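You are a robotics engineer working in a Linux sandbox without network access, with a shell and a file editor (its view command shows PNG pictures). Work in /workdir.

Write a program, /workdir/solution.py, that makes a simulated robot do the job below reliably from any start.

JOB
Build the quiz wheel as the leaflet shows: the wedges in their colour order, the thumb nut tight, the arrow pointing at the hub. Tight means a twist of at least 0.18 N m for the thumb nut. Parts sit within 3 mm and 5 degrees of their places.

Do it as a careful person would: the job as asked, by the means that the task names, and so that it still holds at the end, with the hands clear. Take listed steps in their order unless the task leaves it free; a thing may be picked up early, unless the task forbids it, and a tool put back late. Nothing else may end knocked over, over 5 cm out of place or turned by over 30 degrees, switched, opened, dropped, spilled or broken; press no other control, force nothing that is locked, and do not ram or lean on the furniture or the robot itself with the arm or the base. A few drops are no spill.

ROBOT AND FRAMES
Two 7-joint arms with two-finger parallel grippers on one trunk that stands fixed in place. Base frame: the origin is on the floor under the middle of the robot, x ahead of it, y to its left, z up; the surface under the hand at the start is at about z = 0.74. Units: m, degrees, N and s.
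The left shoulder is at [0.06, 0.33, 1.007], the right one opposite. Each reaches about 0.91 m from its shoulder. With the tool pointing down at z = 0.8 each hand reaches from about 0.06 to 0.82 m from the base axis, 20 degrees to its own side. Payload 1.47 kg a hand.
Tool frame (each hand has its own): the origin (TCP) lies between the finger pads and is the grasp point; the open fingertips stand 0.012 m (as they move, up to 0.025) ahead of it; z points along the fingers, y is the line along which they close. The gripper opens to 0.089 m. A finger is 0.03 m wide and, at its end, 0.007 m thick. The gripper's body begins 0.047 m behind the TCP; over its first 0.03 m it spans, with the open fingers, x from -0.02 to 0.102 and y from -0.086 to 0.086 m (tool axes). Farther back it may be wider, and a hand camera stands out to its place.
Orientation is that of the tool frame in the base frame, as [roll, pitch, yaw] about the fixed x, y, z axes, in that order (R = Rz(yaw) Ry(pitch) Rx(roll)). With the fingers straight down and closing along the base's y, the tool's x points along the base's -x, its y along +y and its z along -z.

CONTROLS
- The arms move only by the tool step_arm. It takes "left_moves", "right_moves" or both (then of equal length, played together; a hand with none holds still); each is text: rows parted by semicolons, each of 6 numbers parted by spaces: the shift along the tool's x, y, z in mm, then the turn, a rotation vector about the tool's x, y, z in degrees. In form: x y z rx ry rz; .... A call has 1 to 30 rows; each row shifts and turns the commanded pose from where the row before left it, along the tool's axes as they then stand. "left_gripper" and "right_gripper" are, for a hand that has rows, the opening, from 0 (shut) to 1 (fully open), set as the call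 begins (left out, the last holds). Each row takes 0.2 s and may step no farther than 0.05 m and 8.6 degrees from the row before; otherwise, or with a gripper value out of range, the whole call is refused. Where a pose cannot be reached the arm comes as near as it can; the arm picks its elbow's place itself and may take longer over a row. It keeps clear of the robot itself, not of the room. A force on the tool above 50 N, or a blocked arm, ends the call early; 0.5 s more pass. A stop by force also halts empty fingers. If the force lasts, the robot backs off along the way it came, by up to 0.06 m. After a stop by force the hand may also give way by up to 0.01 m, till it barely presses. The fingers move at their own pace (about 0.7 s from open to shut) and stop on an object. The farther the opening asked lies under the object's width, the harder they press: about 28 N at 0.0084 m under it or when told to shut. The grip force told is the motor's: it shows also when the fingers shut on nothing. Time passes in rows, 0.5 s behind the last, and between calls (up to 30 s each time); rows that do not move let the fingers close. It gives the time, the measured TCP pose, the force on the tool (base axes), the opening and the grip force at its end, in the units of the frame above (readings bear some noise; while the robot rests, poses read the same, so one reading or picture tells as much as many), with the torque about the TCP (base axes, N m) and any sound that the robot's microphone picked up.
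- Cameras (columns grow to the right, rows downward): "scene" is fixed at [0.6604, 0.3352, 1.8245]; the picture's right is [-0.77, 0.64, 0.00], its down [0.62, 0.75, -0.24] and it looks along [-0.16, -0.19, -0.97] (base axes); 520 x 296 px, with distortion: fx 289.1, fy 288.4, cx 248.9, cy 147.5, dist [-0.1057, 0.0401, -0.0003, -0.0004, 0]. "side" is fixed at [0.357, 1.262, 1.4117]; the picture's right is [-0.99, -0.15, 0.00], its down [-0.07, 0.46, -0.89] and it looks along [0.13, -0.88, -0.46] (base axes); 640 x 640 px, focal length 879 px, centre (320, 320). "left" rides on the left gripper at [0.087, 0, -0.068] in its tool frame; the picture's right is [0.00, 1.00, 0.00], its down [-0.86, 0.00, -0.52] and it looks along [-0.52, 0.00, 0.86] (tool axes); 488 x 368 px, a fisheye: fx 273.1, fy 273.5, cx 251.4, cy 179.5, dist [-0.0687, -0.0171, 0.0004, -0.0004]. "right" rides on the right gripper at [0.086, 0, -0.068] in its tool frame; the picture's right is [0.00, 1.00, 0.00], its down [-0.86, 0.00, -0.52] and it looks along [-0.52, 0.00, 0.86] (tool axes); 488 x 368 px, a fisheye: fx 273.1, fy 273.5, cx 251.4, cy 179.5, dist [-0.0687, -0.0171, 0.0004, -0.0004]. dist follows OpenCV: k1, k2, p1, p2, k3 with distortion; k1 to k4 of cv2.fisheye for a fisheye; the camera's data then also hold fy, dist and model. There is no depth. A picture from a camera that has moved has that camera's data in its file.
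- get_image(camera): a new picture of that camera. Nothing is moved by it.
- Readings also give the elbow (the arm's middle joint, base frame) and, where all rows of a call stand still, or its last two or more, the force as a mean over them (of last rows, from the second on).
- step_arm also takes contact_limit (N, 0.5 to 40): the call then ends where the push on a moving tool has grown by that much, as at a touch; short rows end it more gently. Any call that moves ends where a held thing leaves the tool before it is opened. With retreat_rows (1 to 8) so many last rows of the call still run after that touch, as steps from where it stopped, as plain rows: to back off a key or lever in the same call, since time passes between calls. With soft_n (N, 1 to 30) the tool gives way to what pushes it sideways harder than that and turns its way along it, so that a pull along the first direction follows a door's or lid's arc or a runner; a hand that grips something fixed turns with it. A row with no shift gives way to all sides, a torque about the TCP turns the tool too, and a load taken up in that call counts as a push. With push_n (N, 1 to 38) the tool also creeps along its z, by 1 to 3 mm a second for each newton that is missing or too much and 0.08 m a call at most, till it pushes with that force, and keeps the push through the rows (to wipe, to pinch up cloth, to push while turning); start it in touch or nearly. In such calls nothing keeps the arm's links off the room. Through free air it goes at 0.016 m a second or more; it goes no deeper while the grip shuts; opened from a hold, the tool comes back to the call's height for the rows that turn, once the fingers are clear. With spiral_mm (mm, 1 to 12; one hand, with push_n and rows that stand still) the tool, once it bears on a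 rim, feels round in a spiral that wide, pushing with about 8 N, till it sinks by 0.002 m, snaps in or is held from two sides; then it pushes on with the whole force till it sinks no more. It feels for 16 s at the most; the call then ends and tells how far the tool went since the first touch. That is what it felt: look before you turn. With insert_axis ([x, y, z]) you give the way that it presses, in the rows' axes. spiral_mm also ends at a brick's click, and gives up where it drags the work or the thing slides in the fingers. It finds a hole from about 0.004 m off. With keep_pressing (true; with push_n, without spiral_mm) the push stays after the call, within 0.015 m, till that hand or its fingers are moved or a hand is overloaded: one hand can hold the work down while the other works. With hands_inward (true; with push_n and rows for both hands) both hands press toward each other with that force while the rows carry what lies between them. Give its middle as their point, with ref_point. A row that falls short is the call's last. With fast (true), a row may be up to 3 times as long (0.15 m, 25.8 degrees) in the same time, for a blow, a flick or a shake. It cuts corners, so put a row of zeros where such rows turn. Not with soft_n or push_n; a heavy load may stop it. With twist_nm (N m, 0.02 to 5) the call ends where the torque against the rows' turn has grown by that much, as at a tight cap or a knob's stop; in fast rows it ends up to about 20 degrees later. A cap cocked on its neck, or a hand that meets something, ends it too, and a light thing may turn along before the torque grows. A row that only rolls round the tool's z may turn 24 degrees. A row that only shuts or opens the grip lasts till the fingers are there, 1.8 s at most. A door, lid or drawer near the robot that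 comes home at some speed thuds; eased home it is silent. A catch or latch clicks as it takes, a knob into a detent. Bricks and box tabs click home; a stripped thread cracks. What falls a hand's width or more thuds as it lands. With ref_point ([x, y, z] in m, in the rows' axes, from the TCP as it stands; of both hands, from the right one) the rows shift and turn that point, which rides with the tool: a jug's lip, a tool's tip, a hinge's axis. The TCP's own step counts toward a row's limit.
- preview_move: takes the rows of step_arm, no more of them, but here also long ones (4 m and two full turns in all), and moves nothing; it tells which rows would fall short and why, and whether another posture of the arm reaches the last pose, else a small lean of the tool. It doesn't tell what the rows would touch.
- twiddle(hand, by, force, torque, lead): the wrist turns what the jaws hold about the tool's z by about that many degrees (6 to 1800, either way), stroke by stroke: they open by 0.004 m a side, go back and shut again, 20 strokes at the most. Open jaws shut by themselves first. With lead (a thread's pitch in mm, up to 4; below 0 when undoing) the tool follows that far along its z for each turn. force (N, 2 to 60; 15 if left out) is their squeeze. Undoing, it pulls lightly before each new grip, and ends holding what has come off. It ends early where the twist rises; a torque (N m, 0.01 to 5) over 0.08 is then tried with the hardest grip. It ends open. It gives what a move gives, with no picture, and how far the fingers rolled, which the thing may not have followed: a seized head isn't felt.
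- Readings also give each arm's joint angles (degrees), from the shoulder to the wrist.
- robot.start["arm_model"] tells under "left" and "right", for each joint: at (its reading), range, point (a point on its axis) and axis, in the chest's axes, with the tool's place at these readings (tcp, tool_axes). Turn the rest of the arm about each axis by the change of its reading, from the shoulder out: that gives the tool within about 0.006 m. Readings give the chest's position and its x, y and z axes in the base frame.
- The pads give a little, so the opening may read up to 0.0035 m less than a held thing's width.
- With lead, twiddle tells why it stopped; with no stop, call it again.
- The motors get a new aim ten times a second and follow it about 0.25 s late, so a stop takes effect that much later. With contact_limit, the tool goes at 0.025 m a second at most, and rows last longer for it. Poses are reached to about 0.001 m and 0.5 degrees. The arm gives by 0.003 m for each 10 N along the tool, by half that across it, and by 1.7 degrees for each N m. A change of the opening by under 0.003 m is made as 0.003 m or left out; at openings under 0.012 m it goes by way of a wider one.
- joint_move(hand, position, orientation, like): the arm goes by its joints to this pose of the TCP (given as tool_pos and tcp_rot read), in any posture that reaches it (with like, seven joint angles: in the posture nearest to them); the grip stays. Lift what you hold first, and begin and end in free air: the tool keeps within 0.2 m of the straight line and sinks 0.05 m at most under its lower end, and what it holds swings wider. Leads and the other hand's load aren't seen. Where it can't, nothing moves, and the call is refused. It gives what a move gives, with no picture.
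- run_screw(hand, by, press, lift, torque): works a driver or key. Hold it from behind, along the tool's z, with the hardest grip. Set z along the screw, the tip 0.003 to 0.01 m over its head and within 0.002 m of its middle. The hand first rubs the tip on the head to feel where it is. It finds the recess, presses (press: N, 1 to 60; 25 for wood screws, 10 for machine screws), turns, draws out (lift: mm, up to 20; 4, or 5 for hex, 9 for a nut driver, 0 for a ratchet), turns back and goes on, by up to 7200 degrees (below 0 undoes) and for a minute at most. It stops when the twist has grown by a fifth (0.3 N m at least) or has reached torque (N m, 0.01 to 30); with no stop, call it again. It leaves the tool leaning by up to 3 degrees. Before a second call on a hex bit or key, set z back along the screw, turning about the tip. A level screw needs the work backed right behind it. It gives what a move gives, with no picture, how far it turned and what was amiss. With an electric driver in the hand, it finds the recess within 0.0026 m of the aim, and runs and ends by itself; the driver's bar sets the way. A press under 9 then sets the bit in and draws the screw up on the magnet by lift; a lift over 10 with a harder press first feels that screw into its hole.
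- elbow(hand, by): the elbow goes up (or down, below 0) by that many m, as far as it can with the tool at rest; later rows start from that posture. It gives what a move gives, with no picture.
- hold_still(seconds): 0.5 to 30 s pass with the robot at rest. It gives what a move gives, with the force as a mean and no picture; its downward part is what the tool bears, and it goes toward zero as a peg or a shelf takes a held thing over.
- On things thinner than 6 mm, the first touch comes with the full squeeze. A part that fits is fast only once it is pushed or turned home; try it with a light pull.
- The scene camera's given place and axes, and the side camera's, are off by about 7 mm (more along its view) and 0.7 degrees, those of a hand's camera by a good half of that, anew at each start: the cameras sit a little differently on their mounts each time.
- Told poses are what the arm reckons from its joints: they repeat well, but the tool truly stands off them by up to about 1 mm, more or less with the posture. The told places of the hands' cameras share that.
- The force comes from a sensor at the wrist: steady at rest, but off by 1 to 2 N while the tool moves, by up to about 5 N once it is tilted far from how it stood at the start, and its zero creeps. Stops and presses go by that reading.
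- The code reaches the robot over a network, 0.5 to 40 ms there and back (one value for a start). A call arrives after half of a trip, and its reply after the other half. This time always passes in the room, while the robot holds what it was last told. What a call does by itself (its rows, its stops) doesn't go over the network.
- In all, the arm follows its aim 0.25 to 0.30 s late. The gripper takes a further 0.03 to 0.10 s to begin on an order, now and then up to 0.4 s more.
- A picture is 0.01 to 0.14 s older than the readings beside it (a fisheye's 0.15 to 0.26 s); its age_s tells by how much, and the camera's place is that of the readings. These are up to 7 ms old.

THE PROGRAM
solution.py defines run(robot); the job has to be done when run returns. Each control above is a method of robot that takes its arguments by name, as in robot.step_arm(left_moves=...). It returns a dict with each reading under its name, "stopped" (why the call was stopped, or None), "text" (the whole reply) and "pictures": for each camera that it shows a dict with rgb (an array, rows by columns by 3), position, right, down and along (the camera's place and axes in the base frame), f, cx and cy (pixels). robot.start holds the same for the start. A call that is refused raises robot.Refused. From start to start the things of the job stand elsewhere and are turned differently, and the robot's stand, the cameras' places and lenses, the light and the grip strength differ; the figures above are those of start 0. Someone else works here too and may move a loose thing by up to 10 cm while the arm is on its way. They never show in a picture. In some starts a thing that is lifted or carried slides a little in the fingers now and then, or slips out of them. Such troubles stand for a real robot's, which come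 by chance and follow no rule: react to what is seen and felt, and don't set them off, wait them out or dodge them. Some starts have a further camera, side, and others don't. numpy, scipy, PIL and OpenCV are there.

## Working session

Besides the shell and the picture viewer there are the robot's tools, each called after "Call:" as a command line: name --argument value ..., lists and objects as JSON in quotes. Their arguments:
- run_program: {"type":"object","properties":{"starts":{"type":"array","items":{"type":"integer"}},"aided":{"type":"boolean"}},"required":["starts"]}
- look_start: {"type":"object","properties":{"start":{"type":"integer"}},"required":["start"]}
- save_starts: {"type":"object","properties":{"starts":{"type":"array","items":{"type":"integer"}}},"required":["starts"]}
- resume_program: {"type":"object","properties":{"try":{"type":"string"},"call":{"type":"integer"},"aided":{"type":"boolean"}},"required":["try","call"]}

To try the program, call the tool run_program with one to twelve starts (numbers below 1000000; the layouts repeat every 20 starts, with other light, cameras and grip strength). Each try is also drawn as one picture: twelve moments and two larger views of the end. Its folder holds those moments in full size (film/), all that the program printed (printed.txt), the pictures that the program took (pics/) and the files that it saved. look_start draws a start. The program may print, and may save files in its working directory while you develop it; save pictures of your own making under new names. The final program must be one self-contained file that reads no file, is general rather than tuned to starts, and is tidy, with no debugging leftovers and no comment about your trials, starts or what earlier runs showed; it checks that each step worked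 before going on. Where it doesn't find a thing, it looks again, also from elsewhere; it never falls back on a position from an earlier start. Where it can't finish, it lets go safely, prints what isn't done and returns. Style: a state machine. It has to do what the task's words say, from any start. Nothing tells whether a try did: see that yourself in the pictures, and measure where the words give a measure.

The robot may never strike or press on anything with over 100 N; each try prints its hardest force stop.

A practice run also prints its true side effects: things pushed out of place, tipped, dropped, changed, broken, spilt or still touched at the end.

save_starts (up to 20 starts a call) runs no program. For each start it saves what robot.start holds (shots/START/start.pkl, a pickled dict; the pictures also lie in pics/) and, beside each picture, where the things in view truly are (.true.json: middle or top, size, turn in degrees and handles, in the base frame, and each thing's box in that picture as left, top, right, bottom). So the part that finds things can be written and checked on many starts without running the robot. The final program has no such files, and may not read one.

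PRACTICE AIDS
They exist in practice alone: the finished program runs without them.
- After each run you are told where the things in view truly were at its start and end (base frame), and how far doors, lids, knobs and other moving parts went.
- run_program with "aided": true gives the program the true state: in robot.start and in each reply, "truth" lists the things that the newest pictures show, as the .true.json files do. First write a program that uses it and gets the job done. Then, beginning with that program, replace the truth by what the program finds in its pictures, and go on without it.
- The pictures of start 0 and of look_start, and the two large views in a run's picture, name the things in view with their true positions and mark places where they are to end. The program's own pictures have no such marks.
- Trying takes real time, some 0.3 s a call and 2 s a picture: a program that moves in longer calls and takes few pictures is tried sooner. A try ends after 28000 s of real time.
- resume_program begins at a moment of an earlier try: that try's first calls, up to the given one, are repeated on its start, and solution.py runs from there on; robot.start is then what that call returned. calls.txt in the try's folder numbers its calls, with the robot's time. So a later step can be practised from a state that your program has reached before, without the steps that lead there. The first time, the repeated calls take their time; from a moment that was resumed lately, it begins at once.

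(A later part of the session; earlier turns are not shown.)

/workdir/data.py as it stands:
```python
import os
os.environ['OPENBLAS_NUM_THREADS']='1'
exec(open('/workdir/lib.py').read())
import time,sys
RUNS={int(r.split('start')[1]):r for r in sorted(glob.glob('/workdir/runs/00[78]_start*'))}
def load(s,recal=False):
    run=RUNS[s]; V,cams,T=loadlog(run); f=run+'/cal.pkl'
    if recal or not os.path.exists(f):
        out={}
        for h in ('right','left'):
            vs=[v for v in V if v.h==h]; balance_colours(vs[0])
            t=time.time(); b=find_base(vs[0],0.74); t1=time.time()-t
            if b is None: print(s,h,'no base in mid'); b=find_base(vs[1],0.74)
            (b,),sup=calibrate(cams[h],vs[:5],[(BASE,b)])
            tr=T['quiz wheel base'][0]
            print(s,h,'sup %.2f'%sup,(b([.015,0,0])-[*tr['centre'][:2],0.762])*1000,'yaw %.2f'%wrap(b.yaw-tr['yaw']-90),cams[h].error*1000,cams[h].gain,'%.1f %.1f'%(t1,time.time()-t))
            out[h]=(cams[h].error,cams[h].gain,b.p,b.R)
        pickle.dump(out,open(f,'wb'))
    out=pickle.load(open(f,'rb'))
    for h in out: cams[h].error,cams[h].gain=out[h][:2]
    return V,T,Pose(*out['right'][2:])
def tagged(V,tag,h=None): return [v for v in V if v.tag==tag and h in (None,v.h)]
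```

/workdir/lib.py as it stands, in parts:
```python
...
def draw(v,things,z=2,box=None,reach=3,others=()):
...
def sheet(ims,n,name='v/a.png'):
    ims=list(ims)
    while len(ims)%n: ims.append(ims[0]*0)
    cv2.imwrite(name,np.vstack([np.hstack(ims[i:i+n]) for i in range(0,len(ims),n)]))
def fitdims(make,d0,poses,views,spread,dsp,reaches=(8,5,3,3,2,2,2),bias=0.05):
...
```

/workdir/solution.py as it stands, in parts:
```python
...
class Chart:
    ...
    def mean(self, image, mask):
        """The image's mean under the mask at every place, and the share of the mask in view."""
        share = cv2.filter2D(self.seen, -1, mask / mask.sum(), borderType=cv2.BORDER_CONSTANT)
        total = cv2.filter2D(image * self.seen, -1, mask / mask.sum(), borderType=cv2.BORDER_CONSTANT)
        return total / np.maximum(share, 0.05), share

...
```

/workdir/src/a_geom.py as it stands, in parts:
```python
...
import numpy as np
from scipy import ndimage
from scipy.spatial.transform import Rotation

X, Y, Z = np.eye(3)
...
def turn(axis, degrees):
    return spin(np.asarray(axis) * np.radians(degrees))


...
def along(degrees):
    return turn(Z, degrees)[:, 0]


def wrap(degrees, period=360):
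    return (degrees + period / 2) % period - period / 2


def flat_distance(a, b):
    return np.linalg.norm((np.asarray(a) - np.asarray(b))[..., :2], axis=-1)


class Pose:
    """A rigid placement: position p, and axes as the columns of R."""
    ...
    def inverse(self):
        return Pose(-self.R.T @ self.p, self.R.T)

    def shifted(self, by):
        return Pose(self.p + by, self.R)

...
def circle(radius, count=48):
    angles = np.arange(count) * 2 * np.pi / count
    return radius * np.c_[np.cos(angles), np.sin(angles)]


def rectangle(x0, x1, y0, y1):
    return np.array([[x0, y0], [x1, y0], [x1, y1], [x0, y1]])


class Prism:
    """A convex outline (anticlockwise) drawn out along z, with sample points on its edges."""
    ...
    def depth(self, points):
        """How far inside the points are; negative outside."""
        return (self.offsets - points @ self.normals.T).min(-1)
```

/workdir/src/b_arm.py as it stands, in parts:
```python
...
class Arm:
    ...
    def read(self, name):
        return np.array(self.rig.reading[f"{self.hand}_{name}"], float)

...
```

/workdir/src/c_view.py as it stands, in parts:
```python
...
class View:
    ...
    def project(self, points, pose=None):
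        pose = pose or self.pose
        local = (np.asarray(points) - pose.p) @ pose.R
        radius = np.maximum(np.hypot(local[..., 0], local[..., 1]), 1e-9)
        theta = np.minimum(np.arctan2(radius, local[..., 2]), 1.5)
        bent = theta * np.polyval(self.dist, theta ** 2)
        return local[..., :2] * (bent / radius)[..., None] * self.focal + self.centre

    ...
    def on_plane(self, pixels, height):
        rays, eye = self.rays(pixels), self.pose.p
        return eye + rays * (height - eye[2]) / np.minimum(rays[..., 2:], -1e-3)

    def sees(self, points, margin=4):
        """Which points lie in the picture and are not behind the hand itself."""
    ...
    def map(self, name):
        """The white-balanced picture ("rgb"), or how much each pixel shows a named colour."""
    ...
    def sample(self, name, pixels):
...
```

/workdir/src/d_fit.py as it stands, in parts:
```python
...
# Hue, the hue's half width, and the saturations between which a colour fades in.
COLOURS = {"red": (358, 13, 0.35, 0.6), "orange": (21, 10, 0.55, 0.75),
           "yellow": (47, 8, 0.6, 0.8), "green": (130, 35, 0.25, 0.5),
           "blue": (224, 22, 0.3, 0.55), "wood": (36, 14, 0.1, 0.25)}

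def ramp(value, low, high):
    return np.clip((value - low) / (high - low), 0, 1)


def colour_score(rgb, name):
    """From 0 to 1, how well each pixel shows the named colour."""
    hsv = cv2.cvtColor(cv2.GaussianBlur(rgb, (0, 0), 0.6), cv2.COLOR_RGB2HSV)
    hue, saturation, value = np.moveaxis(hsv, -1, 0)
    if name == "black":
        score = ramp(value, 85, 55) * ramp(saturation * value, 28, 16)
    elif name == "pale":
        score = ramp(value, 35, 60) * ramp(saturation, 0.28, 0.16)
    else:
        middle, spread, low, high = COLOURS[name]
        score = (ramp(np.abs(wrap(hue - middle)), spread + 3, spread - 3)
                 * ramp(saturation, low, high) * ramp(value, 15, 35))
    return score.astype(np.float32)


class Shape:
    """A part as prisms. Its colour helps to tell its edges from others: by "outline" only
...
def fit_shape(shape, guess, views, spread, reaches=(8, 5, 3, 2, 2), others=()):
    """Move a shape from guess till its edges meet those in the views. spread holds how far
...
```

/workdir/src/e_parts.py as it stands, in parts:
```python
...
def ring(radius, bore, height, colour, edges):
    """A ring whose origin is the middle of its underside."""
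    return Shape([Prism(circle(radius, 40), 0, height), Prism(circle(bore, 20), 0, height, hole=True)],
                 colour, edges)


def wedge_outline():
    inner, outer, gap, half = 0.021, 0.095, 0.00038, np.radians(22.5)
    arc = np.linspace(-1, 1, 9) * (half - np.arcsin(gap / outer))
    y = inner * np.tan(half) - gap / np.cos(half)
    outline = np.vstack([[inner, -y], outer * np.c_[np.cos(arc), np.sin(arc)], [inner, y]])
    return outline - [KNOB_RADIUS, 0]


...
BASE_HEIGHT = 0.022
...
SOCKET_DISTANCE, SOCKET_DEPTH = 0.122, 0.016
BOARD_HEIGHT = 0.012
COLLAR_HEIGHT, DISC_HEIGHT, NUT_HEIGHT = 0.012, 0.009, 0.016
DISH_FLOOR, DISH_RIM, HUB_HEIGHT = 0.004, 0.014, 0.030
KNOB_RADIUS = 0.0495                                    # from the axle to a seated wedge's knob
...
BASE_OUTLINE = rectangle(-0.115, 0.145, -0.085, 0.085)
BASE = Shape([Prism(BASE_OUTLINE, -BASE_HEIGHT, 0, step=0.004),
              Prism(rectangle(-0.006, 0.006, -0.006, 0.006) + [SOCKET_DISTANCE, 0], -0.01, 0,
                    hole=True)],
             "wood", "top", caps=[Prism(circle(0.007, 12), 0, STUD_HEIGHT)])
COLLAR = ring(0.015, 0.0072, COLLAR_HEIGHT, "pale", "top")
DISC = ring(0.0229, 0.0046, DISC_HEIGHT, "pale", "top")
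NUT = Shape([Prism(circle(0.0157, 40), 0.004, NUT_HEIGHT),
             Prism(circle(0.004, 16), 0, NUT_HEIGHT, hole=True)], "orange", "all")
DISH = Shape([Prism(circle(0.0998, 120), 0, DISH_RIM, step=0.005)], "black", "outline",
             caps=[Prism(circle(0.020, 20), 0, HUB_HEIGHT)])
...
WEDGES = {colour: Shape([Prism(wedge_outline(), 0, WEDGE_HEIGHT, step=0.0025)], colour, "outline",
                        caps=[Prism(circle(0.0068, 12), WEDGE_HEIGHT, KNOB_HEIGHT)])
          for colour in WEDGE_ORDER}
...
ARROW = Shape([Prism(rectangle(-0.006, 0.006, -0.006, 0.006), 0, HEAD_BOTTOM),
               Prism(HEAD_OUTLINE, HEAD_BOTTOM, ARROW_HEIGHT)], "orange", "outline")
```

View /workdir/v/a.png

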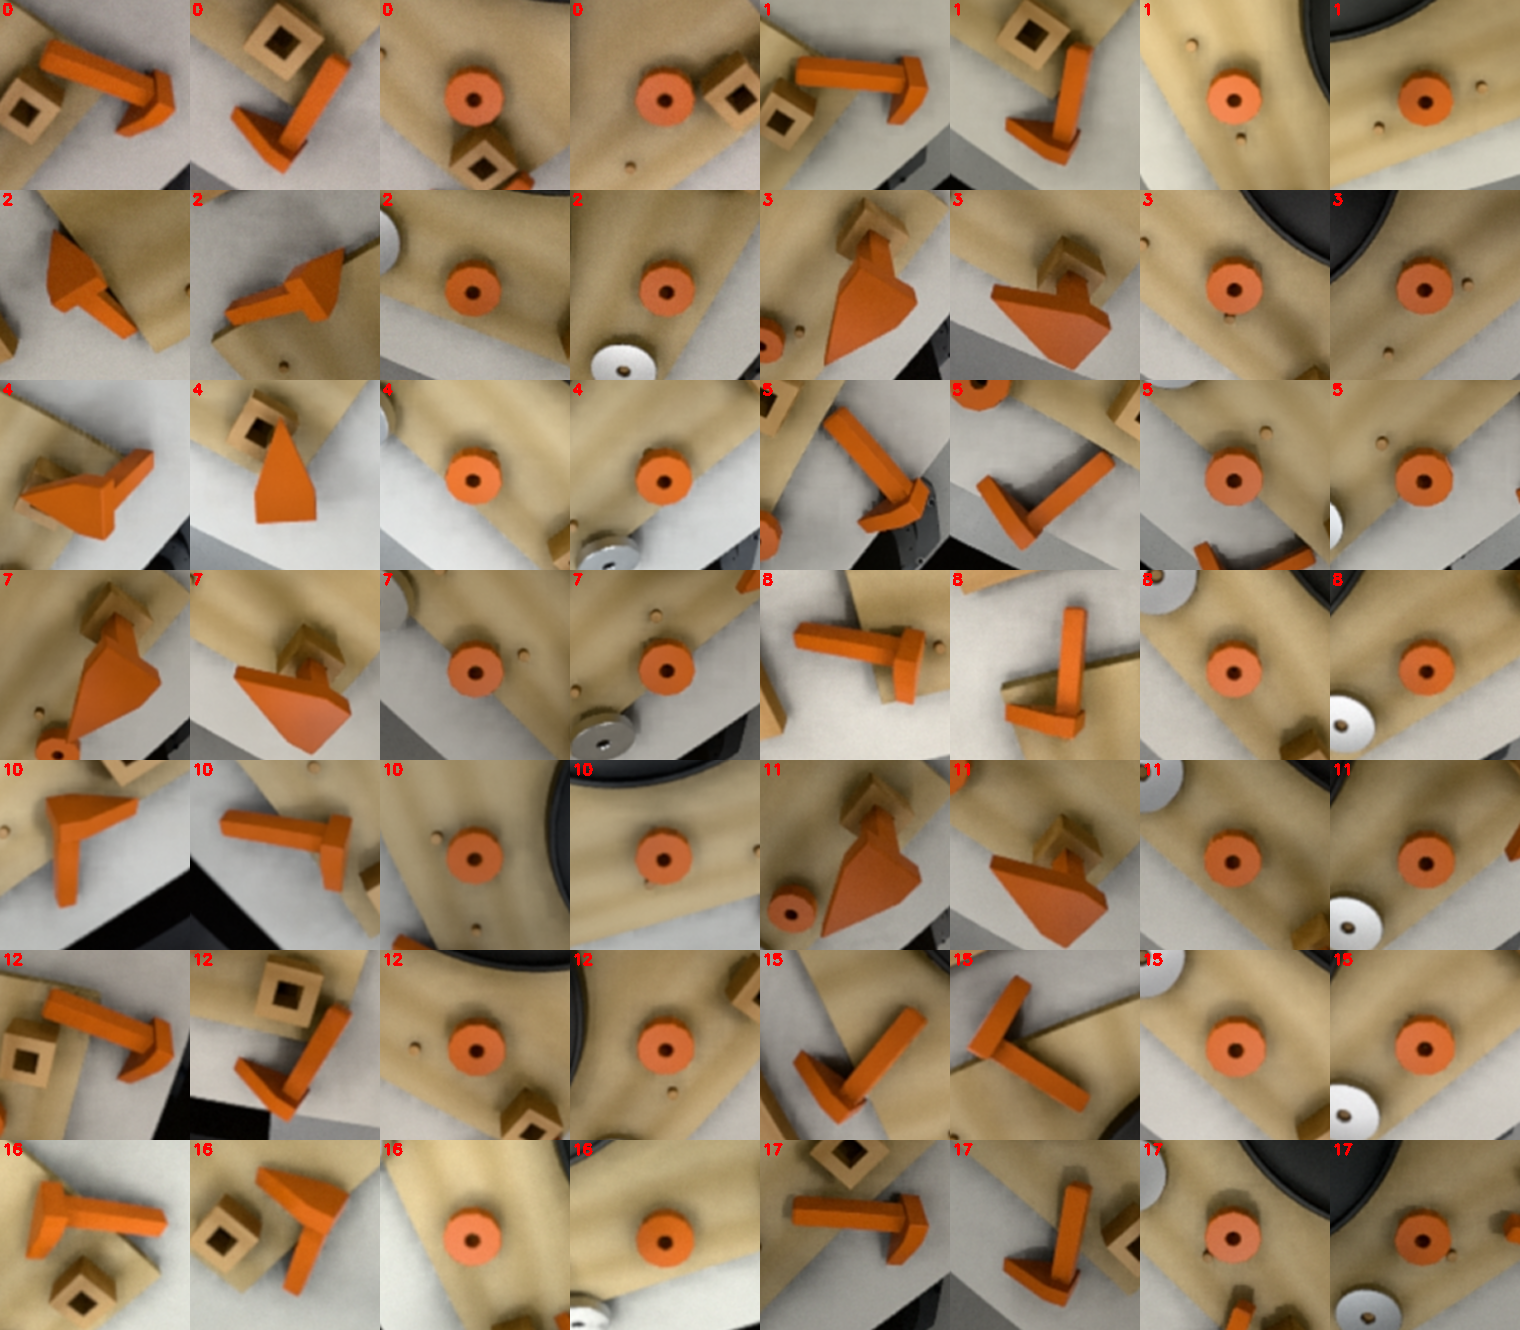

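```bash
cd /workdir && cat > src/f_find.py <<'E'


# ---------------------------------------------------------------- finding the parts

def balance_colours(view):
    """Set the camera's colour gains so that the table reads grey."""
    brightest, darkest = view.raw.max(2), view.raw.min(2)
    pale = view.raw[(brightest > 70) & (brightest < 250) & (darkest > 0.75 * brightest)]
    if len(pale) > 1000:
        view.camera.gain = 1 / np.median(pale / pale.mean(1, keepdims=True), 0)
        view.maps.clear()


def level(shift, height, yaw):
    """The spread for fitting something that lies level."""
    return [shift, shift, height, 0.01, 0.01, yaw]


def loose(shift, degrees):
    """The spread for fitting something that may lean."""
    return [shift] * 3 + [degrees] * 3


def best_apart(fits, apart):
    """The fits, best first, without those that repeat a better one's place."""
    kept = []
    for fit in sorted(fits, key=lambda fit: -fit.support):
        if all(flat_distance(fit.pose.p, other.pose.p) > apart for other in kept):
            kept.append(fit)
    return kept


def match_outline(view, colour, outline, height, yaws, cell, least):
    """Level poses at which an outline has the colour just inside it and none just outside."""
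    reach = 1.3 * (view.pose.p[2] - height)
    steps = np.arange(-reach, reach, cell)
    points = view.on_plane(view.centre, height) + steps[None, :, None] * X + steps[:, None, None] * Y
    coarse = points[::4, ::4]
    seen = view.sees(coarse.reshape(-1, 3)).reshape(coarse.shape[:2])
    seen = np.kron(seen, np.ones((4, 4), np.float32))[:len(steps), :len(steps)]
    chart = (view.sample(colour, view.project(points)) - 0.5) * seen
    size = np.linalg.norm(outline, axis=1).max()
    half, scores = int(size / cell) + 5, []
    for yaw in yaws:
        mask = np.zeros((2 * half + 1,) * 2, np.uint8)
        corners = outline @ turn(Z, yaw)[:2, :2].T / cell + half
        cv2.fillPoly(mask, [np.round(corners * 16).astype(np.int32)], 1, shift=4)
        inside = (mask > 0) & (ndimage.distance_transform_edt(mask) < 3.5)
        outside = (mask == 0) & (ndimage.distance_transform_edt(1 - mask) < 3.5)
        stencil = inside / inside.sum() - outside / outside.sum()
        scores.append(cv2.filter2D(chart, -1, stencil, borderType=cv2.BORDER_CONSTANT))
    best, score, found = np.argmax(scores, 0), np.max(scores, 0), []
    while len(found) < 5 and score.max() > least:
        peak = np.unravel_index(np.argmax(score), score.shape)
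        found.append(Pose(points[peak], turn(Z, yaws[best[peak]])))
        score[flat_distance(points, points[peak]) < 0.5 * size] = -1
    return found


def hole_contrast(view, spot, radius):
    """How much a spot on a level wooden face differs from the wood around it."""
    spots = spot + np.c_[np.vstack([[0, 0], circle(radius, 8)]), np.zeros(9)]
    colours = view.sample("rgb", view.project(spots))
    around = np.median(colours[1:], 0)
    return view.sees(spots[:1])[0] * np.abs(colours[0] / (around + 1) - 1).max()


def find_base(view, table):
    """The base's pose, with the socket telling its ends apart; None if it is not in view."""
    middle = BASE_OUTLINE.mean(0)
    fits = []
    for guess in match_outline(view, "wood", BASE_OUTLINE - middle, table + BASE_HEIGHT,
                               range(-90, 90, 4), 0.004, 0.45):
        for half_turn in (0, 180):
            pose = guess @ Pose(R=turn(Z, half_turn)) @ Pose(-np.r_[middle, 0])
            fit = fit_shape(BASE, pose, [view], level(0.01, 0.01, 5))
            socket = hole_contrast(view, fit.pose(SOCKET_DISTANCE * X), 0.014)
            if socket > 0.3 and fit.support > 0.6 and fit.count > 110:
                fits.append(fit)
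    return best_apart(fits, 1)[0].pose if fits else None


def find_board(views, table):
    """The parts board's pose, with the arrow's holder telling its corners apart; or None."""
    best, best_score = None, 0.5
    for guess in match_outline(views[0], "wood", BOARD_OUTLINE, table + BOARD_HEIGHT,
                               range(-45, 45, 3), 0.004, 0.3):
        for quarter in range(0, 360, 90):
            fit = fit_shape(BOARD, guess @ Pose(R=turn(Z, quarter)), views, level(0.01, 0.001, 4))
            holder = fit_shape(HOLDER, fit.pose @ HOLDER_PLACE, views, level(0.002, 0.001, 2), (3, 2))
            hole = np.mean([hole_contrast(view, holder.pose.p, 0.011) for view in views])
            if fit.support > 0.5 and holder.support + hole > best_score:
                best, best_score = fit.pose, holder.support + hole
    return best


def find_dish(views, table):
    fits = [fit_shape(DISH, guess.shifted(-DISH_RIM * Z), views, [0.01, 0.01, 0.015, 4, 4, 0.01])
            for height in (0.02, 0.05)
            for guess in match_outline(views[0], "black", circle(0.1), table + height, [0], 0.003, 0.5)]
    return best_apart([fit for fit in fits if fit.support > 0.55 and fit.count > 100], 0.05)


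def find_wedges(views, table, colour):
    fits = []
    for height in (0.013, 0.05):
        for guess in match_outline(views[0], colour, wedge_outline(), table + height,
                                   range(0, 360, 10), 0.002, 0.45):
            fits.append(fit_shape(WEDGES[colour], guess.shifted(-0.007 * Z), views,
                                  loose(0.01, 10), (10, 7, 5, 3, 2, 2)))
    return best_apart([fit for fit in fits if fit.support > 0.6 and fit.count > 90], 0.025)


def blobs(view, mask, table, least, most):
    """The pixels of each patch in the mask that would cover between least and most m^2."""
    count, labels, stats, centres = cv2.connectedComponentsWithStats(mask.astype(np.uint8))
    pixel_size = np.linalg.norm(view.on_plane(centres[1:], table + 0.02) - view.pose.p,
                                axis=1) / view.focal[0]
    areas = stats[1:, cv2.CC_STAT_AREA] * pixel_size ** 2
    return [np.argwhere(labels == 1 + index)[:, ::-1]
            for index in np.flatnonzero((areas > least) & (areas < most))]


def pair_blobs(views, found, table, miss):
    """Blobs of two views whose middles lie on rays that meet just above the table."""
    eyes = np.array([view.pose.p for view in views])
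    rays = [[view.rays(blob.mean(0)) for blob in some] for view, some in zip(views, found)]
    for (first, a), (second, b) in itertools.product(*map(zip, found, rays)):
        lengths = np.linalg.lstsq(np.c_[a, -b], eyes[1] - eyes[0], rcond=None)[0]
        ends = eyes + lengths[:, None] * [a, b]
        if np.linalg.norm(ends[0] - ends[1]) < miss and -0.01 < ends[0, 2] - table < 0.1:
            yield ends.mean(0), (first, second)


def find_rings(views, table, shape):
    """Rings, level or leaning, found by their dark bores."""
    bore, found = shape.prisms[1], []
    area = np.pi * bore.offsets[0] ** 2
    for view in views:
        rgb = cv2.GaussianBlur(view.map("rgb"), (0, 0), 0.7)
        light = rgb.min(2) if shape.colour == "pale" else rgb.max(2)
        size = int(1.2 * bore.offsets[0] * view.focal[0] / (view.pose.p[2] - table - 0.04)) + 2
        kernel = cv2.getStructuringElement(cv2.MORPH_ELLIPSE, (2 * size + 1,) * 2)
        dark = light < 0.66 * cv2.morphologyEx(light, cv2.MORPH_CLOSE, kernel)
        found.append([])
        for blob in blobs(view, dark, table, 0.15 * area, 1.8 * area):
            spread = np.linalg.cholesky(np.cov(blob.T) + 0.3 * np.eye(2))
            around = blob.mean(0) + circle(2.8, 16) @ spread.T
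            if view.sample(shape.colour, around).mean() > 0.6:
                found[-1].append(blob)
    leans = [turn(along(360 * k / count), lean)
             for lean, count in ((0, 1), (25, 6), (48, 10)) for k in range(count)]
    fits = []
    for top, _ in pair_blobs(views, found, table, 0.003):
        for axes in leans:
            fits.append(fit_shape(shape, Pose(top - axes[:, 2] * bore.height, axes), views,
                                  loose(0.004, 15), (5, 3, 2, 2)))
            if fits[-1].support > 0.93:
                break
    return best_apart([fit for fit in fits if fit.support > 0.55 and fit.count > 50], 0.015)


def find_arrow(views, table, others=()):
    """The arrow in any attitude, found by comparing its silhouette with the orange patches."""
    found = []
    for view in views:
        mask = view.map("orange") > 0.5
        for shape, pose in others:
            if shape.colour == "orange":
                hull = cv2.convexHull(view.project(shape.corners(pose)).astype(np.int32))
                mask &= cv2.fillConvexPoly(np.zeros(mask.shape, np.uint8), hull, 1) == 0
        found.append(blobs(view, mask, table, 0.0005, 0.004))
    grid = np.mgrid[-0.006:0.042:0.006, -0.012:0.013:0.006, 0.003:0.074:0.008].reshape(3, -1).T
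    body = grid[np.max([solid.depth(grid) for solid in ARROW.solids], 0) > -0.0005]
    middle = body.mean(0)
    attitudes = Rotation.random(2500, random_state=0).as_matrix()
    fits = []
    for centre, patches in pair_blobs(views, found, table, 0.015):
        cost = np.zeros(len(attitudes))
        for view, patch in zip(views, patches):
            shadow = view.project(centre + (body - middle) @ attitudes.transpose(0, 2, 1))
            shadow += patch.mean(0) - shadow.mean(1, keepdims=True)
            cost += cKDTree(patch).query(shadow)[0].mean(1)
            for pixel in patch[::len(patch) // 30 + 1]:
                cost += np.linalg.norm(shadow - pixel, axis=2).min(1) / 30
        for axes in attitudes[np.argsort(cost)[:10]]:
            fits.append(fit_shape(ARROW, Pose(centre - axes @ middle, axes), views, loose(0.03, 25),
                                  (12, 9, 6, 4, 3, 2, 2), others))
    return best_apart([fit for fit in fits if fit.support > 0.6 and fit.count > 80], 0.1)
E
python3 - <<'E'
s=open('src/a_geom.py').read()
s=s.replace("from scipy import ndimage\n","from scipy import ndimage\nfrom scipy.spatial import cKDTree\n")
open('src/a_geom.py','w').write(s)
s=open('src/e_parts.py').read()
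s=s.replace('''COLLAR = ring(''','''# The parts board's origin is the middle of its top; its pegs and holder stand along -x.
BOARD_OUTLINE = rectangle(-0.150, 0.150, -0.152, 0.152)
BOARD = Shape([Prism(BOARD_OUTLINE, -BOARD_HEIGHT, 0, step=0.006)], "wood", "top")
PEGS = Shape([Prism(circle(0.003, 8) + [-0.118, y], 0, 0.006) for y in (0.120, 0.040, -0.030)],
             "wood", "top")
HOLDER_PLACE = Pose([-0.118, -0.100, 0.024])
HOLDER = Shape([Prism(rectangle(-0.015, 0.015, -0.015, 0.015), -0.024, 0),
                Prism(rectangle(-0.0068, 0.0068, -0.0068, 0.0068), -0.02, 0, hole=True)], "wood", "top")
COLLAR = ring(''')
open('src/e_parts.py','w').write(s)
E
cat > t6.py <<'E'
exec(open('data.py').read())
kinds={'bearing collar':(lambda v:find_rings(v,.74,COLLAR),[0,0,.006]),'hub disc':(lambda v:find_rings(v,.74,DISC),[0,0,.0045]),'thumb nut':(lambda v:find_rings(v,.74,NUT),[0,0,.008]),'wheel dish':(lambda v:find_dish(v,.74),[0,0,.015]),'arrow pointer':(lambda v:find_arrow(v,.74),[.017,0,.037])}
for n in kinds:
  if not any(a in n for a in sys.argv[1:]): continue
  f,c=kinds[n]
  for s in sorted(RUNS):
    V,T,b=load(s); tr=T[n][0]; line='%s %2d t%2d'%(n[-6:],s,tr['tilt'])
    for vs in (tagged(V,n),tagged(V,'over','right')):
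        t=time.time(); F=f(vs); line+=' || %.1fs'%(time.time()-t)
        for x in F[:3]: line+=' %s t%.0f s%.2f n%d;'%(np.round((x.pose(c)-tr['centre'])*1000,1),x.pose.tilt,x.support,x.count)
    print(line)
E
python3 t6.py collar disc nut
```

```text
collar  0 t 0 || 1.2s [-1.   0.7 -0.8] t1 s1.00 n104; || 0.3s [-0.9  1.1 -1.3] t1 s1.00 n92;
collar  1 t45 || 1.9s [ 0.  -0.3  0.3] t45 s0.82 n107; || 1.2s
collar  2 t 0 || 1.0s [-1.1 -0.3 -0.4] t1 s1.00 n105; || 1.1s [-1.9 -0.1 -0.4] t1 s1.00 n92;
collar  3 t45 || 2.1s [ 1.1  0.1 -1. ] t43 s0.80 n109; || 1.1s
collar  4 t 0 || 0.2s [0.2 0.8 0.1] t1 s1.00 n104; || 0.2s [ 0.7  1.9 -0.8] t1 s1.00 n92;
collar  5 t43 || 2.5s [-0.2  0.6  0.3] t43 s0.94 n115; || 0.2s
collar  7 t45 || 2.0s [-0.4 -1.   1.1] t45 s0.93 n114; || 0.2s
collar  8 t 0 || 1.0s [-1.2 -0.5 -0.3] t1 s1.00 n106; || 0.3s [-0.  -1.1  1.5] t2 s1.00 n93;
collar 10 t 0 || 0.2s [-0.2 -0.  -0.7] t0 s1.00 n104; || 1.5s [-1.6  0.1 -1.8] t1 s0.99 n67;
collar 11 t42 || 1.1s [-0.5  1.   1.8] t42 s0.96 n114; [-7.9  1.7  2. ] t53 s0.61 n109; || 0.2s
collar 12 t 0 || 0.9s [-0.4 -1.4 -0.5] t1 s0.97 n106; || 1.0s [-0.2 -1.2 -1.5] t2 s1.00 n89;
collar 15 t43 || 1.3s [ 1.2 -1.  -0.7] t43 s0.94 n112; || 0.1s
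collar 16 t 0 || 0.2s [-1.2  0.3 -0.1] t1 s1.00 n105; || 0.9s [-1.9  0.4 -0.7] t1 s1.00 n93;
collar 17 t 0 || 0.9s [-0.4  1.4 -1.5] t1 s1.00 n104; || 0.2s [1.6 1.5 0.9] t2 s0.98 n92;
b disc  0 t32 || 1.0s [-0.9  0.4 -0.9] t32 s0.87 n168; || 1.1s
b disc  1 t 0 || 0.2s [-0.9  0.1 -0.2] t2 s0.93 n146; || 0.7s [-0.9  1.8 -1.8] t7 s0.78 n134;
b disc  2 t 0 || 0.1s [-1.2  0.4  0.6] t0 s1.00 n160; || 0.2s [-1.6 -0.   1.6] t0 s1.00 n134;
b disc  3 t 0 || 0.2s [ 0.6 -0.  -0.5] t0 s1.00 n156; || 0.9s [-0.5 -0.1  0.7] t2 s0.84 n134;
b disc  4 t31 || 1.0s [ 0.1  1.  -0.3] t30 s0.70 n182; || 0.1s
b disc  5 t 0 || 0.9s [-0.1  0.6  0.7] t1 s0.98 n152; || 0.3s
b disc  7 t29 || 1.7s [-0.8 -1.2 -0.7] t29 s0.73 n176; || 0.6s
b disc  8 t 0 || 0.2s [-1.1 -0.6  0.8] t1 s0.99 n146; || 0.2s
b disc 10 t33 || 0.9s [ 0.6 -0.2 -0.8] t32 s0.88 n178; || 0.1s
b disc 11 t 0 || 0.2s [-1.2  0.5  1.9] t1 s0.98 n150; || 0.2s [-0.4  1.8  2. ] t3 s1.00 n89;
b disc 12 t 0 || 0.2s [-0.3 -0.9  1.1] t1 s0.99 n159; || 2.4s [-0.4 -0.6 -0.4] t0 s1.00 n138; [-213.1  -78.6   -6. ] t89 s0.69 n161; [-210.3   10.3   -3.8] t65 s0.55 n158;
b disc 15 t 0 || 1.0s [ 0.7 -0.4  1. ] t1 s0.99 n148; || 0.2s
b disc 16 t26 || 1.0s [-1.3 -0.  -1.6] t26 s0.64 n178; || 0.1s
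b disc 17 t 0 || 0.2s [0.5 1.2 0.9] t2 s0.99 n140; || 0.2s
mb nut  0 t 0 || 0.4s [-0.4  0.1 -0.6] t1 s0.94 n156; || 1.2s [ 0.3  0.5 -0.1] t2 s0.96 n139;
mb nut  1 t 0 || 0.2s || 1.0s
mb nut  2 t 0 || 0.4s [-1.5  0.5  0.2] t1 s0.96 n153; || 0.3s [-1.6  0.5  0.9] t3 s0.98 n137;
mb nut  3 t 0 || 0.9s [ 0.   0.6 -1.2] t1 s0.93 n157; || 0.3s
mb nut  4 t 6 || 0.2s [0.4 0.9 0.3] t7 s0.96 n160; || 0.2s [ 0.2  1.7 -0.6] t8 s0.98 n141;
mb nut  5 t 0 || 0.2s || 0.2s [ 0.   1.5 -0.1] t1 s1.00 n142;
mb nut  7 t 0 || 0.3s [-0.8 -0.8  0.5] t0 s0.94 n153; || 0.2s [-0.1  0.1  0.9] t3 s0.97 n139;
mb nut  8 t 0 || 0.3s || 0.2s [-0.4  0.3  0.8] t3 s0.97 n135;
mb nut 10 t 0 || 0.2s [ 0.3  0.6 -0. ] t0 s0.99 n156; || 0.2s
mb nut 11 t 0 || 0.3s [-1.2  0.7  1.4] t0 s0.97 n156; || 0.2s [-0.7  1.9  0.8] t2 s0.98 n135;
mb nut 12 t 0 || 0.2s [ 0.3 -0.7  0. ] t1 s0.95 n158; || 0.2s [ 0.5 -0.9 -1.4] t3 s0.98 n136;
mb nut 15 t 0 || 1.0s [ 0.1 -0.4 -0.8] t1 s0.91 n155; || 0.3s [ 0.7 -0.  -0.7] t3 s1.00 n140;
mb nut 16 t 0 || 0.2s || 0.2s
mb nut 17 t 0 || 0.2s || 1.2s [0.  2.1 0.7] t4 s0.93 n135;/workdir/src/f_find.py:147: RuntimeWarning: Degrees of freedom <= 0 for slice
  spread = np.linalg.cholesky(np.cov(blob.T) + 0.3 * np.eye(2))
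numpy/lib/_function_base_impl.py:2914: RuntimeWarning: divide by zero encountered in divide
  c *= np.true_divide(1, fact)
numpy/lib/_function_base_impl.py:2914: RuntimeWarning: invalid value encountered in multiply
  c *= np.true_divide(1, fact)
```

```bash
cd /workdir && cat > t7.py <<'E'
exec(open('data.py').read())
for s in sorted(RUNS):
    V,T,b=load(s); c=np.array(T['thumb nut'][0]['centre']); c[2]=0.768
    line='%2d'%s
    for v in tagged(V,'thumb nut')+tagged(V,'over','right')[:1]:
        p=v.project(c+np.c_[circle(0.010,16),np.zeros(16)])
        rgb=v.sample('rgb',p); hsv=cv2.cvtColor(rgb[None],cv2.COLOR_RGB2HSV)[0]
        line+=' | %s %s sc %.2f'%(np.median(rgb,0).round(),np.median(hsv,0)[:2],v.sample('orange',p).mean())
    print(line)
E
python3 t7.py; python3 t6.py dish arrow 2>&1 | grep -v -i warn
```

```text
 0 | [195. 105.  61.] [19.47  0.69] sc 0.70 | [198. 105.  61.] [19.47  0.69] sc 0.70 | [211. 112.  61.] [20.09  0.71] sc 0.79
 1 | [232. 130.  81.] [19.26  0.65] sc 0.51 | [193.  96.  35.] [23.24  0.82] sc 1.00 | [198. 100.  40.] [22.69  0.8 ] sc 1.00
 2 | [173.  87.  33.] [22.52  0.8 ] sc 1.00 | [186.  99.  57.] [19.79  0.7 ] sc 0.72 | [176.  87.  28.] [23.87  0.84] sc 1.00
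 3 | [204. 111.  64.] [19.5   0.68] sc 0.67 | [176.  93.  48.] [20.24  0.73] sc 0.85 | [202. 102.  43.] [22.2   0.78] sc 1.00
 4 | [239. 122.  58.] [21.04  0.76] sc 0.95 | [225. 111.  42.] [22.54  0.81] sc 1.00 | [251. 125.  51.] [22.15  0.79] sc 1.00
 5 | [193. 106.  66.] [19.04  0.66] sc 0.53 | [192.  96.  43.] [21.65  0.77] sc 0.99 | [197.  97.  34.] [23.25  0.83] sc 1.00
 7 | [179.  96.  54.] [20.14  0.7 ] sc 0.74 | [183.  92.  38.] [22.15  0.79] sc 0.99 | [176.  86.  28.] [23.68  0.84] sc 1.00
 8 | [216. 120.  75.] [19.27  0.65] sc 0.53 | [200. 101.  46.] [21.45  0.77] sc 0.97 | [205. 105.  49.] [21.53  0.76] sc 0.99
10 | [177.  91.  46.] [20.7   0.74] sc 0.95 | [194. 101.  55.] [20.01  0.72] sc 0.81 | [205. 113.  70.] [18.96  0.66] sc 0.55
11 | [178.  92.  46.] [21.14  0.74] sc 0.93 | [176.  91.  45.] [21.11  0.74] sc 0.92 | [167.  83.  30.] [23.11  0.82] sc 1.00
12 | [194. 100.  46.] [21.27  0.76] sc 0.95 | [202. 108.  62.] [19.73  0.69] sc 0.75 | [194.  98.  43.] [21.89  0.78] sc 1.00
15 | [213. 116.  68.] [19.62  0.68] sc 0.65 | [209. 108.  59.] [20.2   0.71] sc 0.83 | [200. 101.  44.] [21.97  0.78] sc 1.00
16 | [239. 134.  88.] [18.14  0.63] sc 0.41 | [214. 107.  36.] [23.66  0.83] sc 1.00 | [214. 110.  52.] [21.44  0.75] sc 1.00
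17 | [200. 115.  79.] [17.84  0.6 ] sc 0.27 | [158.  78.  28.] [22.69  0.82] sc 1.00 | [165.  83.  34.] [22.33  0.79] sc 1.00
l dish  0 t 0 || 0.1s [-0.4  0.2 -2.3] t0 s0.99 n252; || 0.2s [ 0.4  1.3 -2.3] t1 s0.99 n211;
l dish  1 t 0 || 0.1s [-1.1  0.3 -1.9] t0 s1.00 n252; || 0.2s [-0.6  0.8 -3. ] t1 s0.97 n246;
l dish  2 t 0 || 0.1s [-1.  -0.  -1.4] t0 s1.00 n252; || 0.2s [-1.4  0.4 -1.7] t1 s0.98 n235;
l dish  3 t 0 || 0.1s [ 0.6  0.3 -1.8] t0 s0.99 n252; || 0.1s [ 0.4  1.5 -2.2] t0 s0.99 n246;
l dish  4 t 0 || 0.1s [ 0.5  0.9 -1.3] t0 s0.99 n252; || 0.2s [ 0.9  1.7 -1.8] t1 s0.99 n246;
l dish  5 t 0 || 0.1s [-0.1  0.9 -1.4] t0 s1.00 n252; || 0.2s [ 0.2  1.3 -1.4] t1 s1.00 n237;
l dish  7 t 0 || 0.1s [-1.6 -0.7 -1.3] t0 s1.00 n252; || 0.1s [-1.2 -0.3 -0.9] t0 s0.97 n246;
l dish  8 t 0 || 0.1s [-1.4 -0.4 -2.6] t0 s0.98 n252; || 0.2s [-0.8 -0.  -2.1] t0 s0.98 n246;
l dish 10 t 0 || 0.1s [ 0.6  0.3 -3.1] t0 s0.96 n252; || 0.2s [-0.   0.7 -5.4] t1 s0.98 n238;
l dish 11 t 0 || 0.2s [-1.4  1.2 -0.2] t0 s1.00 n252; || 0.2s [-0.8  1.8 -0.7] t0 s0.99 n246;
l dish 12 t 0 || 0.1s [-0.1 -1.  -2.5] t0 s0.98 n252; || 0.1s [ 0.9 -0.5 -2.7] t1 s1.00 n246;
l dish 15 t 0 || 0.2s [ 0.7 -0.3 -2.1] t0 s1.00 n246; || 0.2s [ 0.9  0.1 -3. ] t0 s0.96 n246;
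l dish 16 t 0 || 0.2s [-1.2  0.3 -2.3] t0 s0.97 n252; || 0.2s [-1.1  1.1 -3.8] t1 s0.99 n246;
l dish 17 t 0 || 0.2s [-0.   1.6 -2.9] t0 s0.99 n252; || 0.2s [ 0.9  2.  -1.7] t1 s0.99 n246;
ointer  0 t99 || 4.1s [-0.5  0.7 -0.4] t100 s0.93 n270; || 4.3s [ 0.1  0.8 -0.7] t99 s0.96 n228;
ointer  1 t96 || 2.5s [-0.6  0.7 -0.6] t96 s0.92 n272; || 2.2s [-1.5  1.5 -2. ] t95 s0.96 n267;
ointer  2 t59 || 4.2s [-1.1  0.1 -0.1] t59 s0.94 n265; || 6.3s [ 22.7 -12.7  36.4] t151 s0.71 n83;
ointer  3 t 2 || 4.1s || 3.4s [10.5 11.5 54.2] t151 s0.62 n151;
ointer  4 t29 || 4.1s [0.5 0.8 0.1] t29 s0.85 n195; || 4.3s [1.1 1.2 2.4] t29 s0.79 n147;
ointer  5 t83 || 4.7s [-0.8  0.3 -0.1] t83 s0.94 n273; || 4.5s [-0.6  1.   0.8] t84 s0.97 n272;
ointer  7 t 2 || 2.1s || 3.4s [-11.2   8.6   7.3] t26 s0.71 n129;
ointer  8 t72 || 2.2s [-1.  -1.2 -0.1] t72 s0.89 n280; || 3.3s [-0.3 -0.6 -0.6] t70 s0.91 n265;
ointer 10 t72 || 2.2s [ 0.3  0.9 -1.2] t71 s0.95 n268; || 2.4s [-0.3 -0.4 -2.5] t71 s0.94 n264;
ointer 11 t 2 || 3.6s || 4.3s [-2.5  2.4  1.4] t4 s0.84 n171;
ointer 12 t96 || 7.6s [-0.3 -1.  -0.8] t96 s0.94 n272; || 4.2s [ 0.3 -1.6 -0.3] t95 s0.91 n242;
ointer 15 t90 || 2.5s [ 0.6 -0.7 -0.6] t89 s0.88 n280; || 4.2s [ 1.2 -0.7  0.1] t91 s0.90 n262;
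ointer 16 t72 || 4.6s [-0.6  1.  -0.7] t71 s0.92 n266; || 2.4s [-0.8  0.7 -0.9] t71 s0.96 n266;
ointer 17 t97 || 4.4s [-0.4  1.2 -0.9] t97 s0.91 n272; || 4.3s [-1.1  2.7 -2.6] t95 s0.93 n270;
```

```bash
cd /workdir && python3 - <<'E'
s=open('src/d_fit.py').read()
s=s.replace('''COLOURS = {"red": (358, 13, 0.35, 0.6), "orange": (21, 10, 0.55, 0.75),
           "yellow": (47, 8, 0.6, 0.8), "green": (130, 35, 0.25, 0.5),
           "blue": (224, 22, 0.3, 0.55), "wood": (36, 14, 0.1, 0.25)}''','''COLOURS = {"red": (358, 13, 0.35, 0.6), "yellow": (47, 8, 0.6, 0.8), "green": (130, 35, 0.25, 0.5),
           "blue": (224, 22, 0.3, 0.55), "wood": (36, 14, 0.1, 0.25)}''')
s=s.replace('''    else:
        middle, spread, low, high = COLOURS[name]''','''    elif name == "orange":
        score = (ramp(saturation * (1 - hue / 60), 0.33, 0.42) * ramp(hue, 9, 14)
                 * ramp(value, 15, 35))
    else:
        middle, spread, low, high = COLOURS[name]''')
open('src/d_fit.py','w').write(s)
s=open('src/e_parts.py').read()
s=s.replace("0.004, 0.014, 0.030","0.004, 0.012, 0.030")
open('src/e_parts.py','w').write(s)
s=open('src/f_find.py').read()
s=s.replace("np.cov(blob.T) + 0.3","np.cov(blob.T, bias=True) + 0.3")
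open('src/f_find.py','w').write(s)
E
cat > t8.py <<'E'
exec(open('data.py').read())
ims=[]
for s in sorted(RUNS):
    V,T,b=load(s); vs=tagged(V,'over','right'); t=time.time(); p=find_board(vs,b.p[2]-BASE_HEIGHT); t=time.time()-t
    if p is None: print(s,None); continue
    allv=vs+[v for v in V if v.h=='right' and v.tag in('thumb nut','arrow pointer','hub disc','bearing collar')]
    f=fit_shape(BOARD,p,allv,level(.003,.003,2),(3,2,2))
    H=Shape([HOLDER.prisms[1]],'wood','top')
    h=fit_shape(HOLDER,f.pose@HOLDER_PLACE,allv,level(.005,.003,3),(12,8,5,3,2,2))
    tr=T.get('wheel parts board',[{'centre':[0,0,0],'yaw':0}])[0]
    print(s,(f.pose.p-[*tr['centre'][:2],.752])*1000,'%.1f %.2f'%(wrap(f.pose.yaw-tr['yaw']-90),f.support),(f.pose.inverse()@h.pose).p*1000,'%.2f'%h.support,'%.1fs'%t)
    ims.append(draw(tagged(V,'thumb nut')[0],[(BOARD,f.pose),(HOLDER,h.pose),(PEGS,f.pose)],z=1))
sheet(ims[:9],3)
E
python3 t8.py; python3 t6.py nut
```

```text
0 [-0.37  0.29 -0.04] -0.1 0.85 [-119.13 -106.86   24.42] 0.35 1.4s
1 None
2 None
3 [ 0.88  0.15 -0.49] -0.0 0.80 [-119.2  -101.31   23.49] 0.23 1.8s
4 None
5 [-0.08  0.24 -0.08] -0.6 0.88 [-117.55 -103.54   30.43] 0.31 1.4s
7 [-1.36 -0.91  0.3 ] -0.0 0.72 [-116.11 -102.16   18.77] 0.19 1.6s
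8 [-1.47 -0.61  0.09] -0.1 0.85 [-117.17 -104.9    29.83] 0.32 1.8s
10 [ 0.34  0.69 -0.5 ] -0.1 0.80 [-119.07 -107.56   23.09] 0.39 2.0s
11 [-1.12  0.8   1.13] 0.0 0.83 [-118.73 -101.1    25.1 ] 0.19 2.3s
12 None
15 None
16 None
17 [0.33 1.07 0.  ] -0.3 0.82 [-120.24  -94.34   23.92] 0.28 2.3s
mb nut  0 t 0 || 0.3s [-0.3  0.2 -0.5] t1 s0.94 n155; || 1.6s [0.7 1.  0.9] t7 s0.96 n136;
mb nut  1 t 0 || 0.3s [-0.8 -0.2 -0.2] t1 s0.98 n155; || 1.2s
mb nut  2 t 0 || 0.4s [-1.5  0.5  0.2] t1 s0.96 n156; || 1.1s [-1.6  0.5  0.9] t3 s0.98 n137;
mb nut  3 t 0 || 0.4s [-0.1  0.5 -1.3] t0 s0.94 n157; || 0.5s [-0.9  0.3 -0. ] t3 s0.98 n136;
mb nut  4 t 6 || 0.2s [0.4 0.9 0.3] t8 s0.97 n159; || 0.2s [ 0.2  1.7 -0.6] t8 s0.99 n140;
mb nut  5 t 0 || 0.3s [-0.1  0.8  0.2] t1 s0.96 n158; || 0.3s [ 0.   1.5 -0.1] t1 s1.00 n142;
mb nut  7 t 0 || 0.3s [-0.7 -0.8  0.6] t1 s0.94 n155; || 0.3s [-0.2  0.1  0.8] t2 s0.97 n139;
mb nut  8 t 0 || 0.5s [-1.1 -0.6  0.4] t1 s0.97 n157; || 0.3s [-0.4  0.3  0.8] t3 s0.97 n136;
mb nut 10 t 0 || 0.3s [ 0.3  0.6 -0. ] t0 s0.99 n156; || 0.2s
mb nut 11 t 0 || 0.4s [-1.2  0.6  1.4] t0 s0.96 n156; || 0.3s [-0.7  1.9  0.8] t2 s0.98 n136;
mb nut 12 t 0 || 0.4s [ 0.2 -0.6 -0. ] t0 s0.93 n157; || 0.3s [ 0.5 -0.8 -1.4] t3 s0.97 n135;
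mb nut 15 t 0 || 0.4s [ 0.2 -0.4 -0.7] t0 s0.94 n156; || 0.4s [ 0.8  0.  -0.6] t3 s1.00 n141;
mb nut 16 t 0 || 0.3s [-1.2  0.3  0.2] t1 s0.98 n156; || 0.3s [-1.3  0.3 -0.1] t3 s0.96 n137;
mb nut 17 t 0 || 0.6s [-0.6  1.5 -1.1] t1 s0.93 n154; || 1.5s [-0.1  2.2  0.5] t4 s0.93 n136;
```

View /workdir/v/a.png

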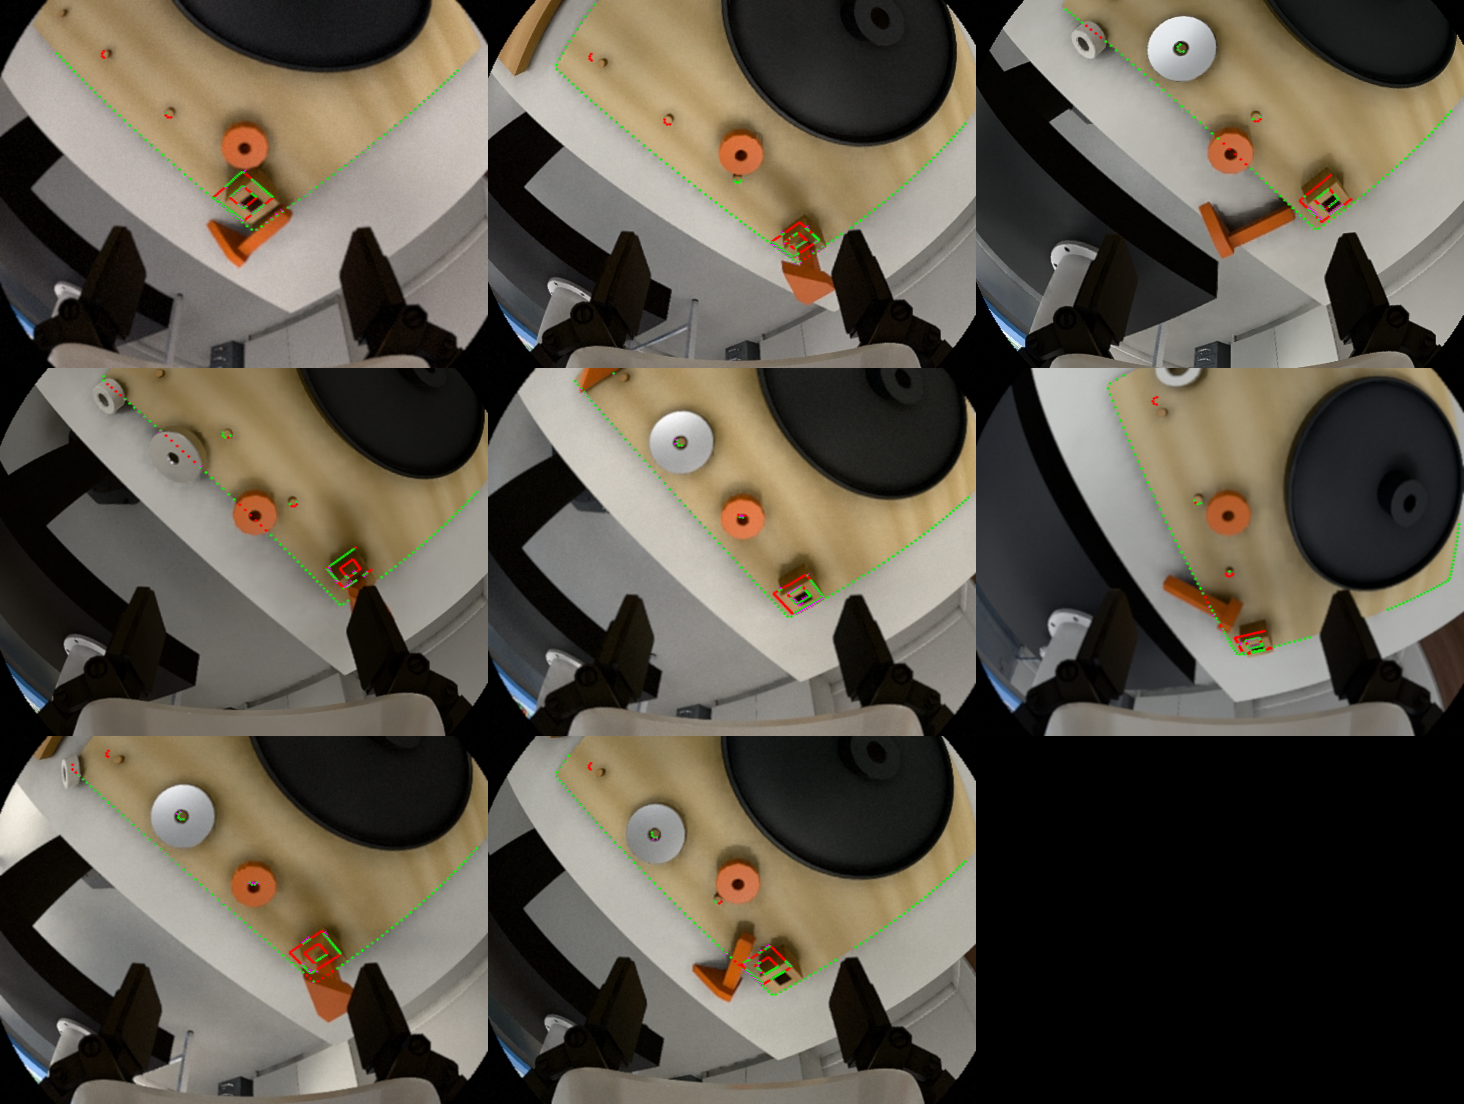

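```bash
cd /workdir && sed -i 's/HOLDER_PLACE = Pose(\[-0.118, -0.100, 0.024\])/HOLDER_PLACE = Pose([-0.118, -0.110, 0.024])/; s/for y in (0.120, 0.040, -0.030)/for y in (0.110, 0.040, -0.030)/; s/rectangle(-0.015, 0.015, -0.015, 0.015), -0.024/rectangle(-0.014, 0.014, -0.014, 0.014), -0.024/' src/e_parts.py && cat >> t8.py <<'E'
for s in (0,1,5,12,17):
    V,T,b=load(s); vs=tagged(V,'over','right'); p=find_board(vs,b.p[2]-BASE_HEIGHT)
    if p is None: continue
    mk=lambda d,i:Shape([Prism(rectangle(-d[0],d[0],-d[0],d[0]),-.024,0,step=.0021),Prism(rectangle(-d[1],d[1],-d[1],d[1]),-.02,0,hole=True,step=.0021)],'wood','top')
    d,ps=fitdims(mk,[14,6.8],[p@HOLDER_PLACE],tagged(V,'arrow pointer')+tagged(V,'thumb nut'),level(.005,.005,3),2)
    print((p.inverse()@ps[0]).p*1000)
E
python3 t8.py
```

```text
0 [-0.37  0.29 -0.04] -0.1 0.85 [-118.1  -115.03   24.08] 0.87 2.7s
1 [-0.83  0.48 -0.17] 0.0 0.78 [-117.78 -115.03   24.27] 0.78 2.5s
2 [-0.96 -0.01 -0.03] 0.3 0.91 [-117.79 -114.97   24.48] 0.82 1.5s
3 [ 0.88  0.15 -0.49] -0.0 0.80 [-118.28 -115.2    24.1 ] 0.53 2.3s
4 [0.55 0.87 0.54] -0.0 0.81 [-118.02 -115.2    24.27] 0.63 1.9s
5 [-0.08  0.24 -0.08] -0.6 0.88 [-118.11 -114.86   24.24] 0.88 2.5s
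7 [-1.36 -0.91  0.3 ] -0.0 0.72 [-115.97 -109.38   31.06] 0.26 2.1s
8 [-1.47 -0.61  0.09] -0.1 0.85 [-118.06 -115.17   23.75] 0.74 2.4s
10 [ 0.34  0.69 -0.5 ] -0.1 0.80 [-117.92 -114.74   24.14] 0.72 2.5s
11 [-1.12  0.8   1.13] 0.0 0.83 [-117.01 -108.75   28.91] 0.26 2.6s
12 [ 0.09 -0.98 -0.08] -0.0 0.87 [-118.   -114.8    24.25] 0.85 2.3s
15 [ 0.5  -0.46 -0.13] -0.1 0.90 [-118.08 -115.12   24.21] 0.79 2.1s
16 [-1.26  0.42  0.17] 0.1 0.82 [-117.87 -114.97   24.31] 0.76 2.1s
17 [0.33 1.07 0.  ] -0.3 0.82 [-118.   -115.21   24.03] 0.76 2.2s
dims [14.13  6.03] bias -0.0 sup 0.45 mad 0.46
[-118.49 -107.02   24.19]
dims [13.79  5.88] bias -0.0 sup 0.49 mad 0.44
[-116.78 -110.82   28.43]
dims [13.75  6.36] bias -0.0 sup 0.51 mad 0.34
[-118.12 -107.84   24.63]
dims [13.96  6.1 ] bias 0.0 sup 0.87 mad 0.21
[-118.16 -114.68   24.91]
dims [13.75  6.34] bias -0.0 sup 0.51 mad 0.38
[-117.66 -108.72   24.25]
```

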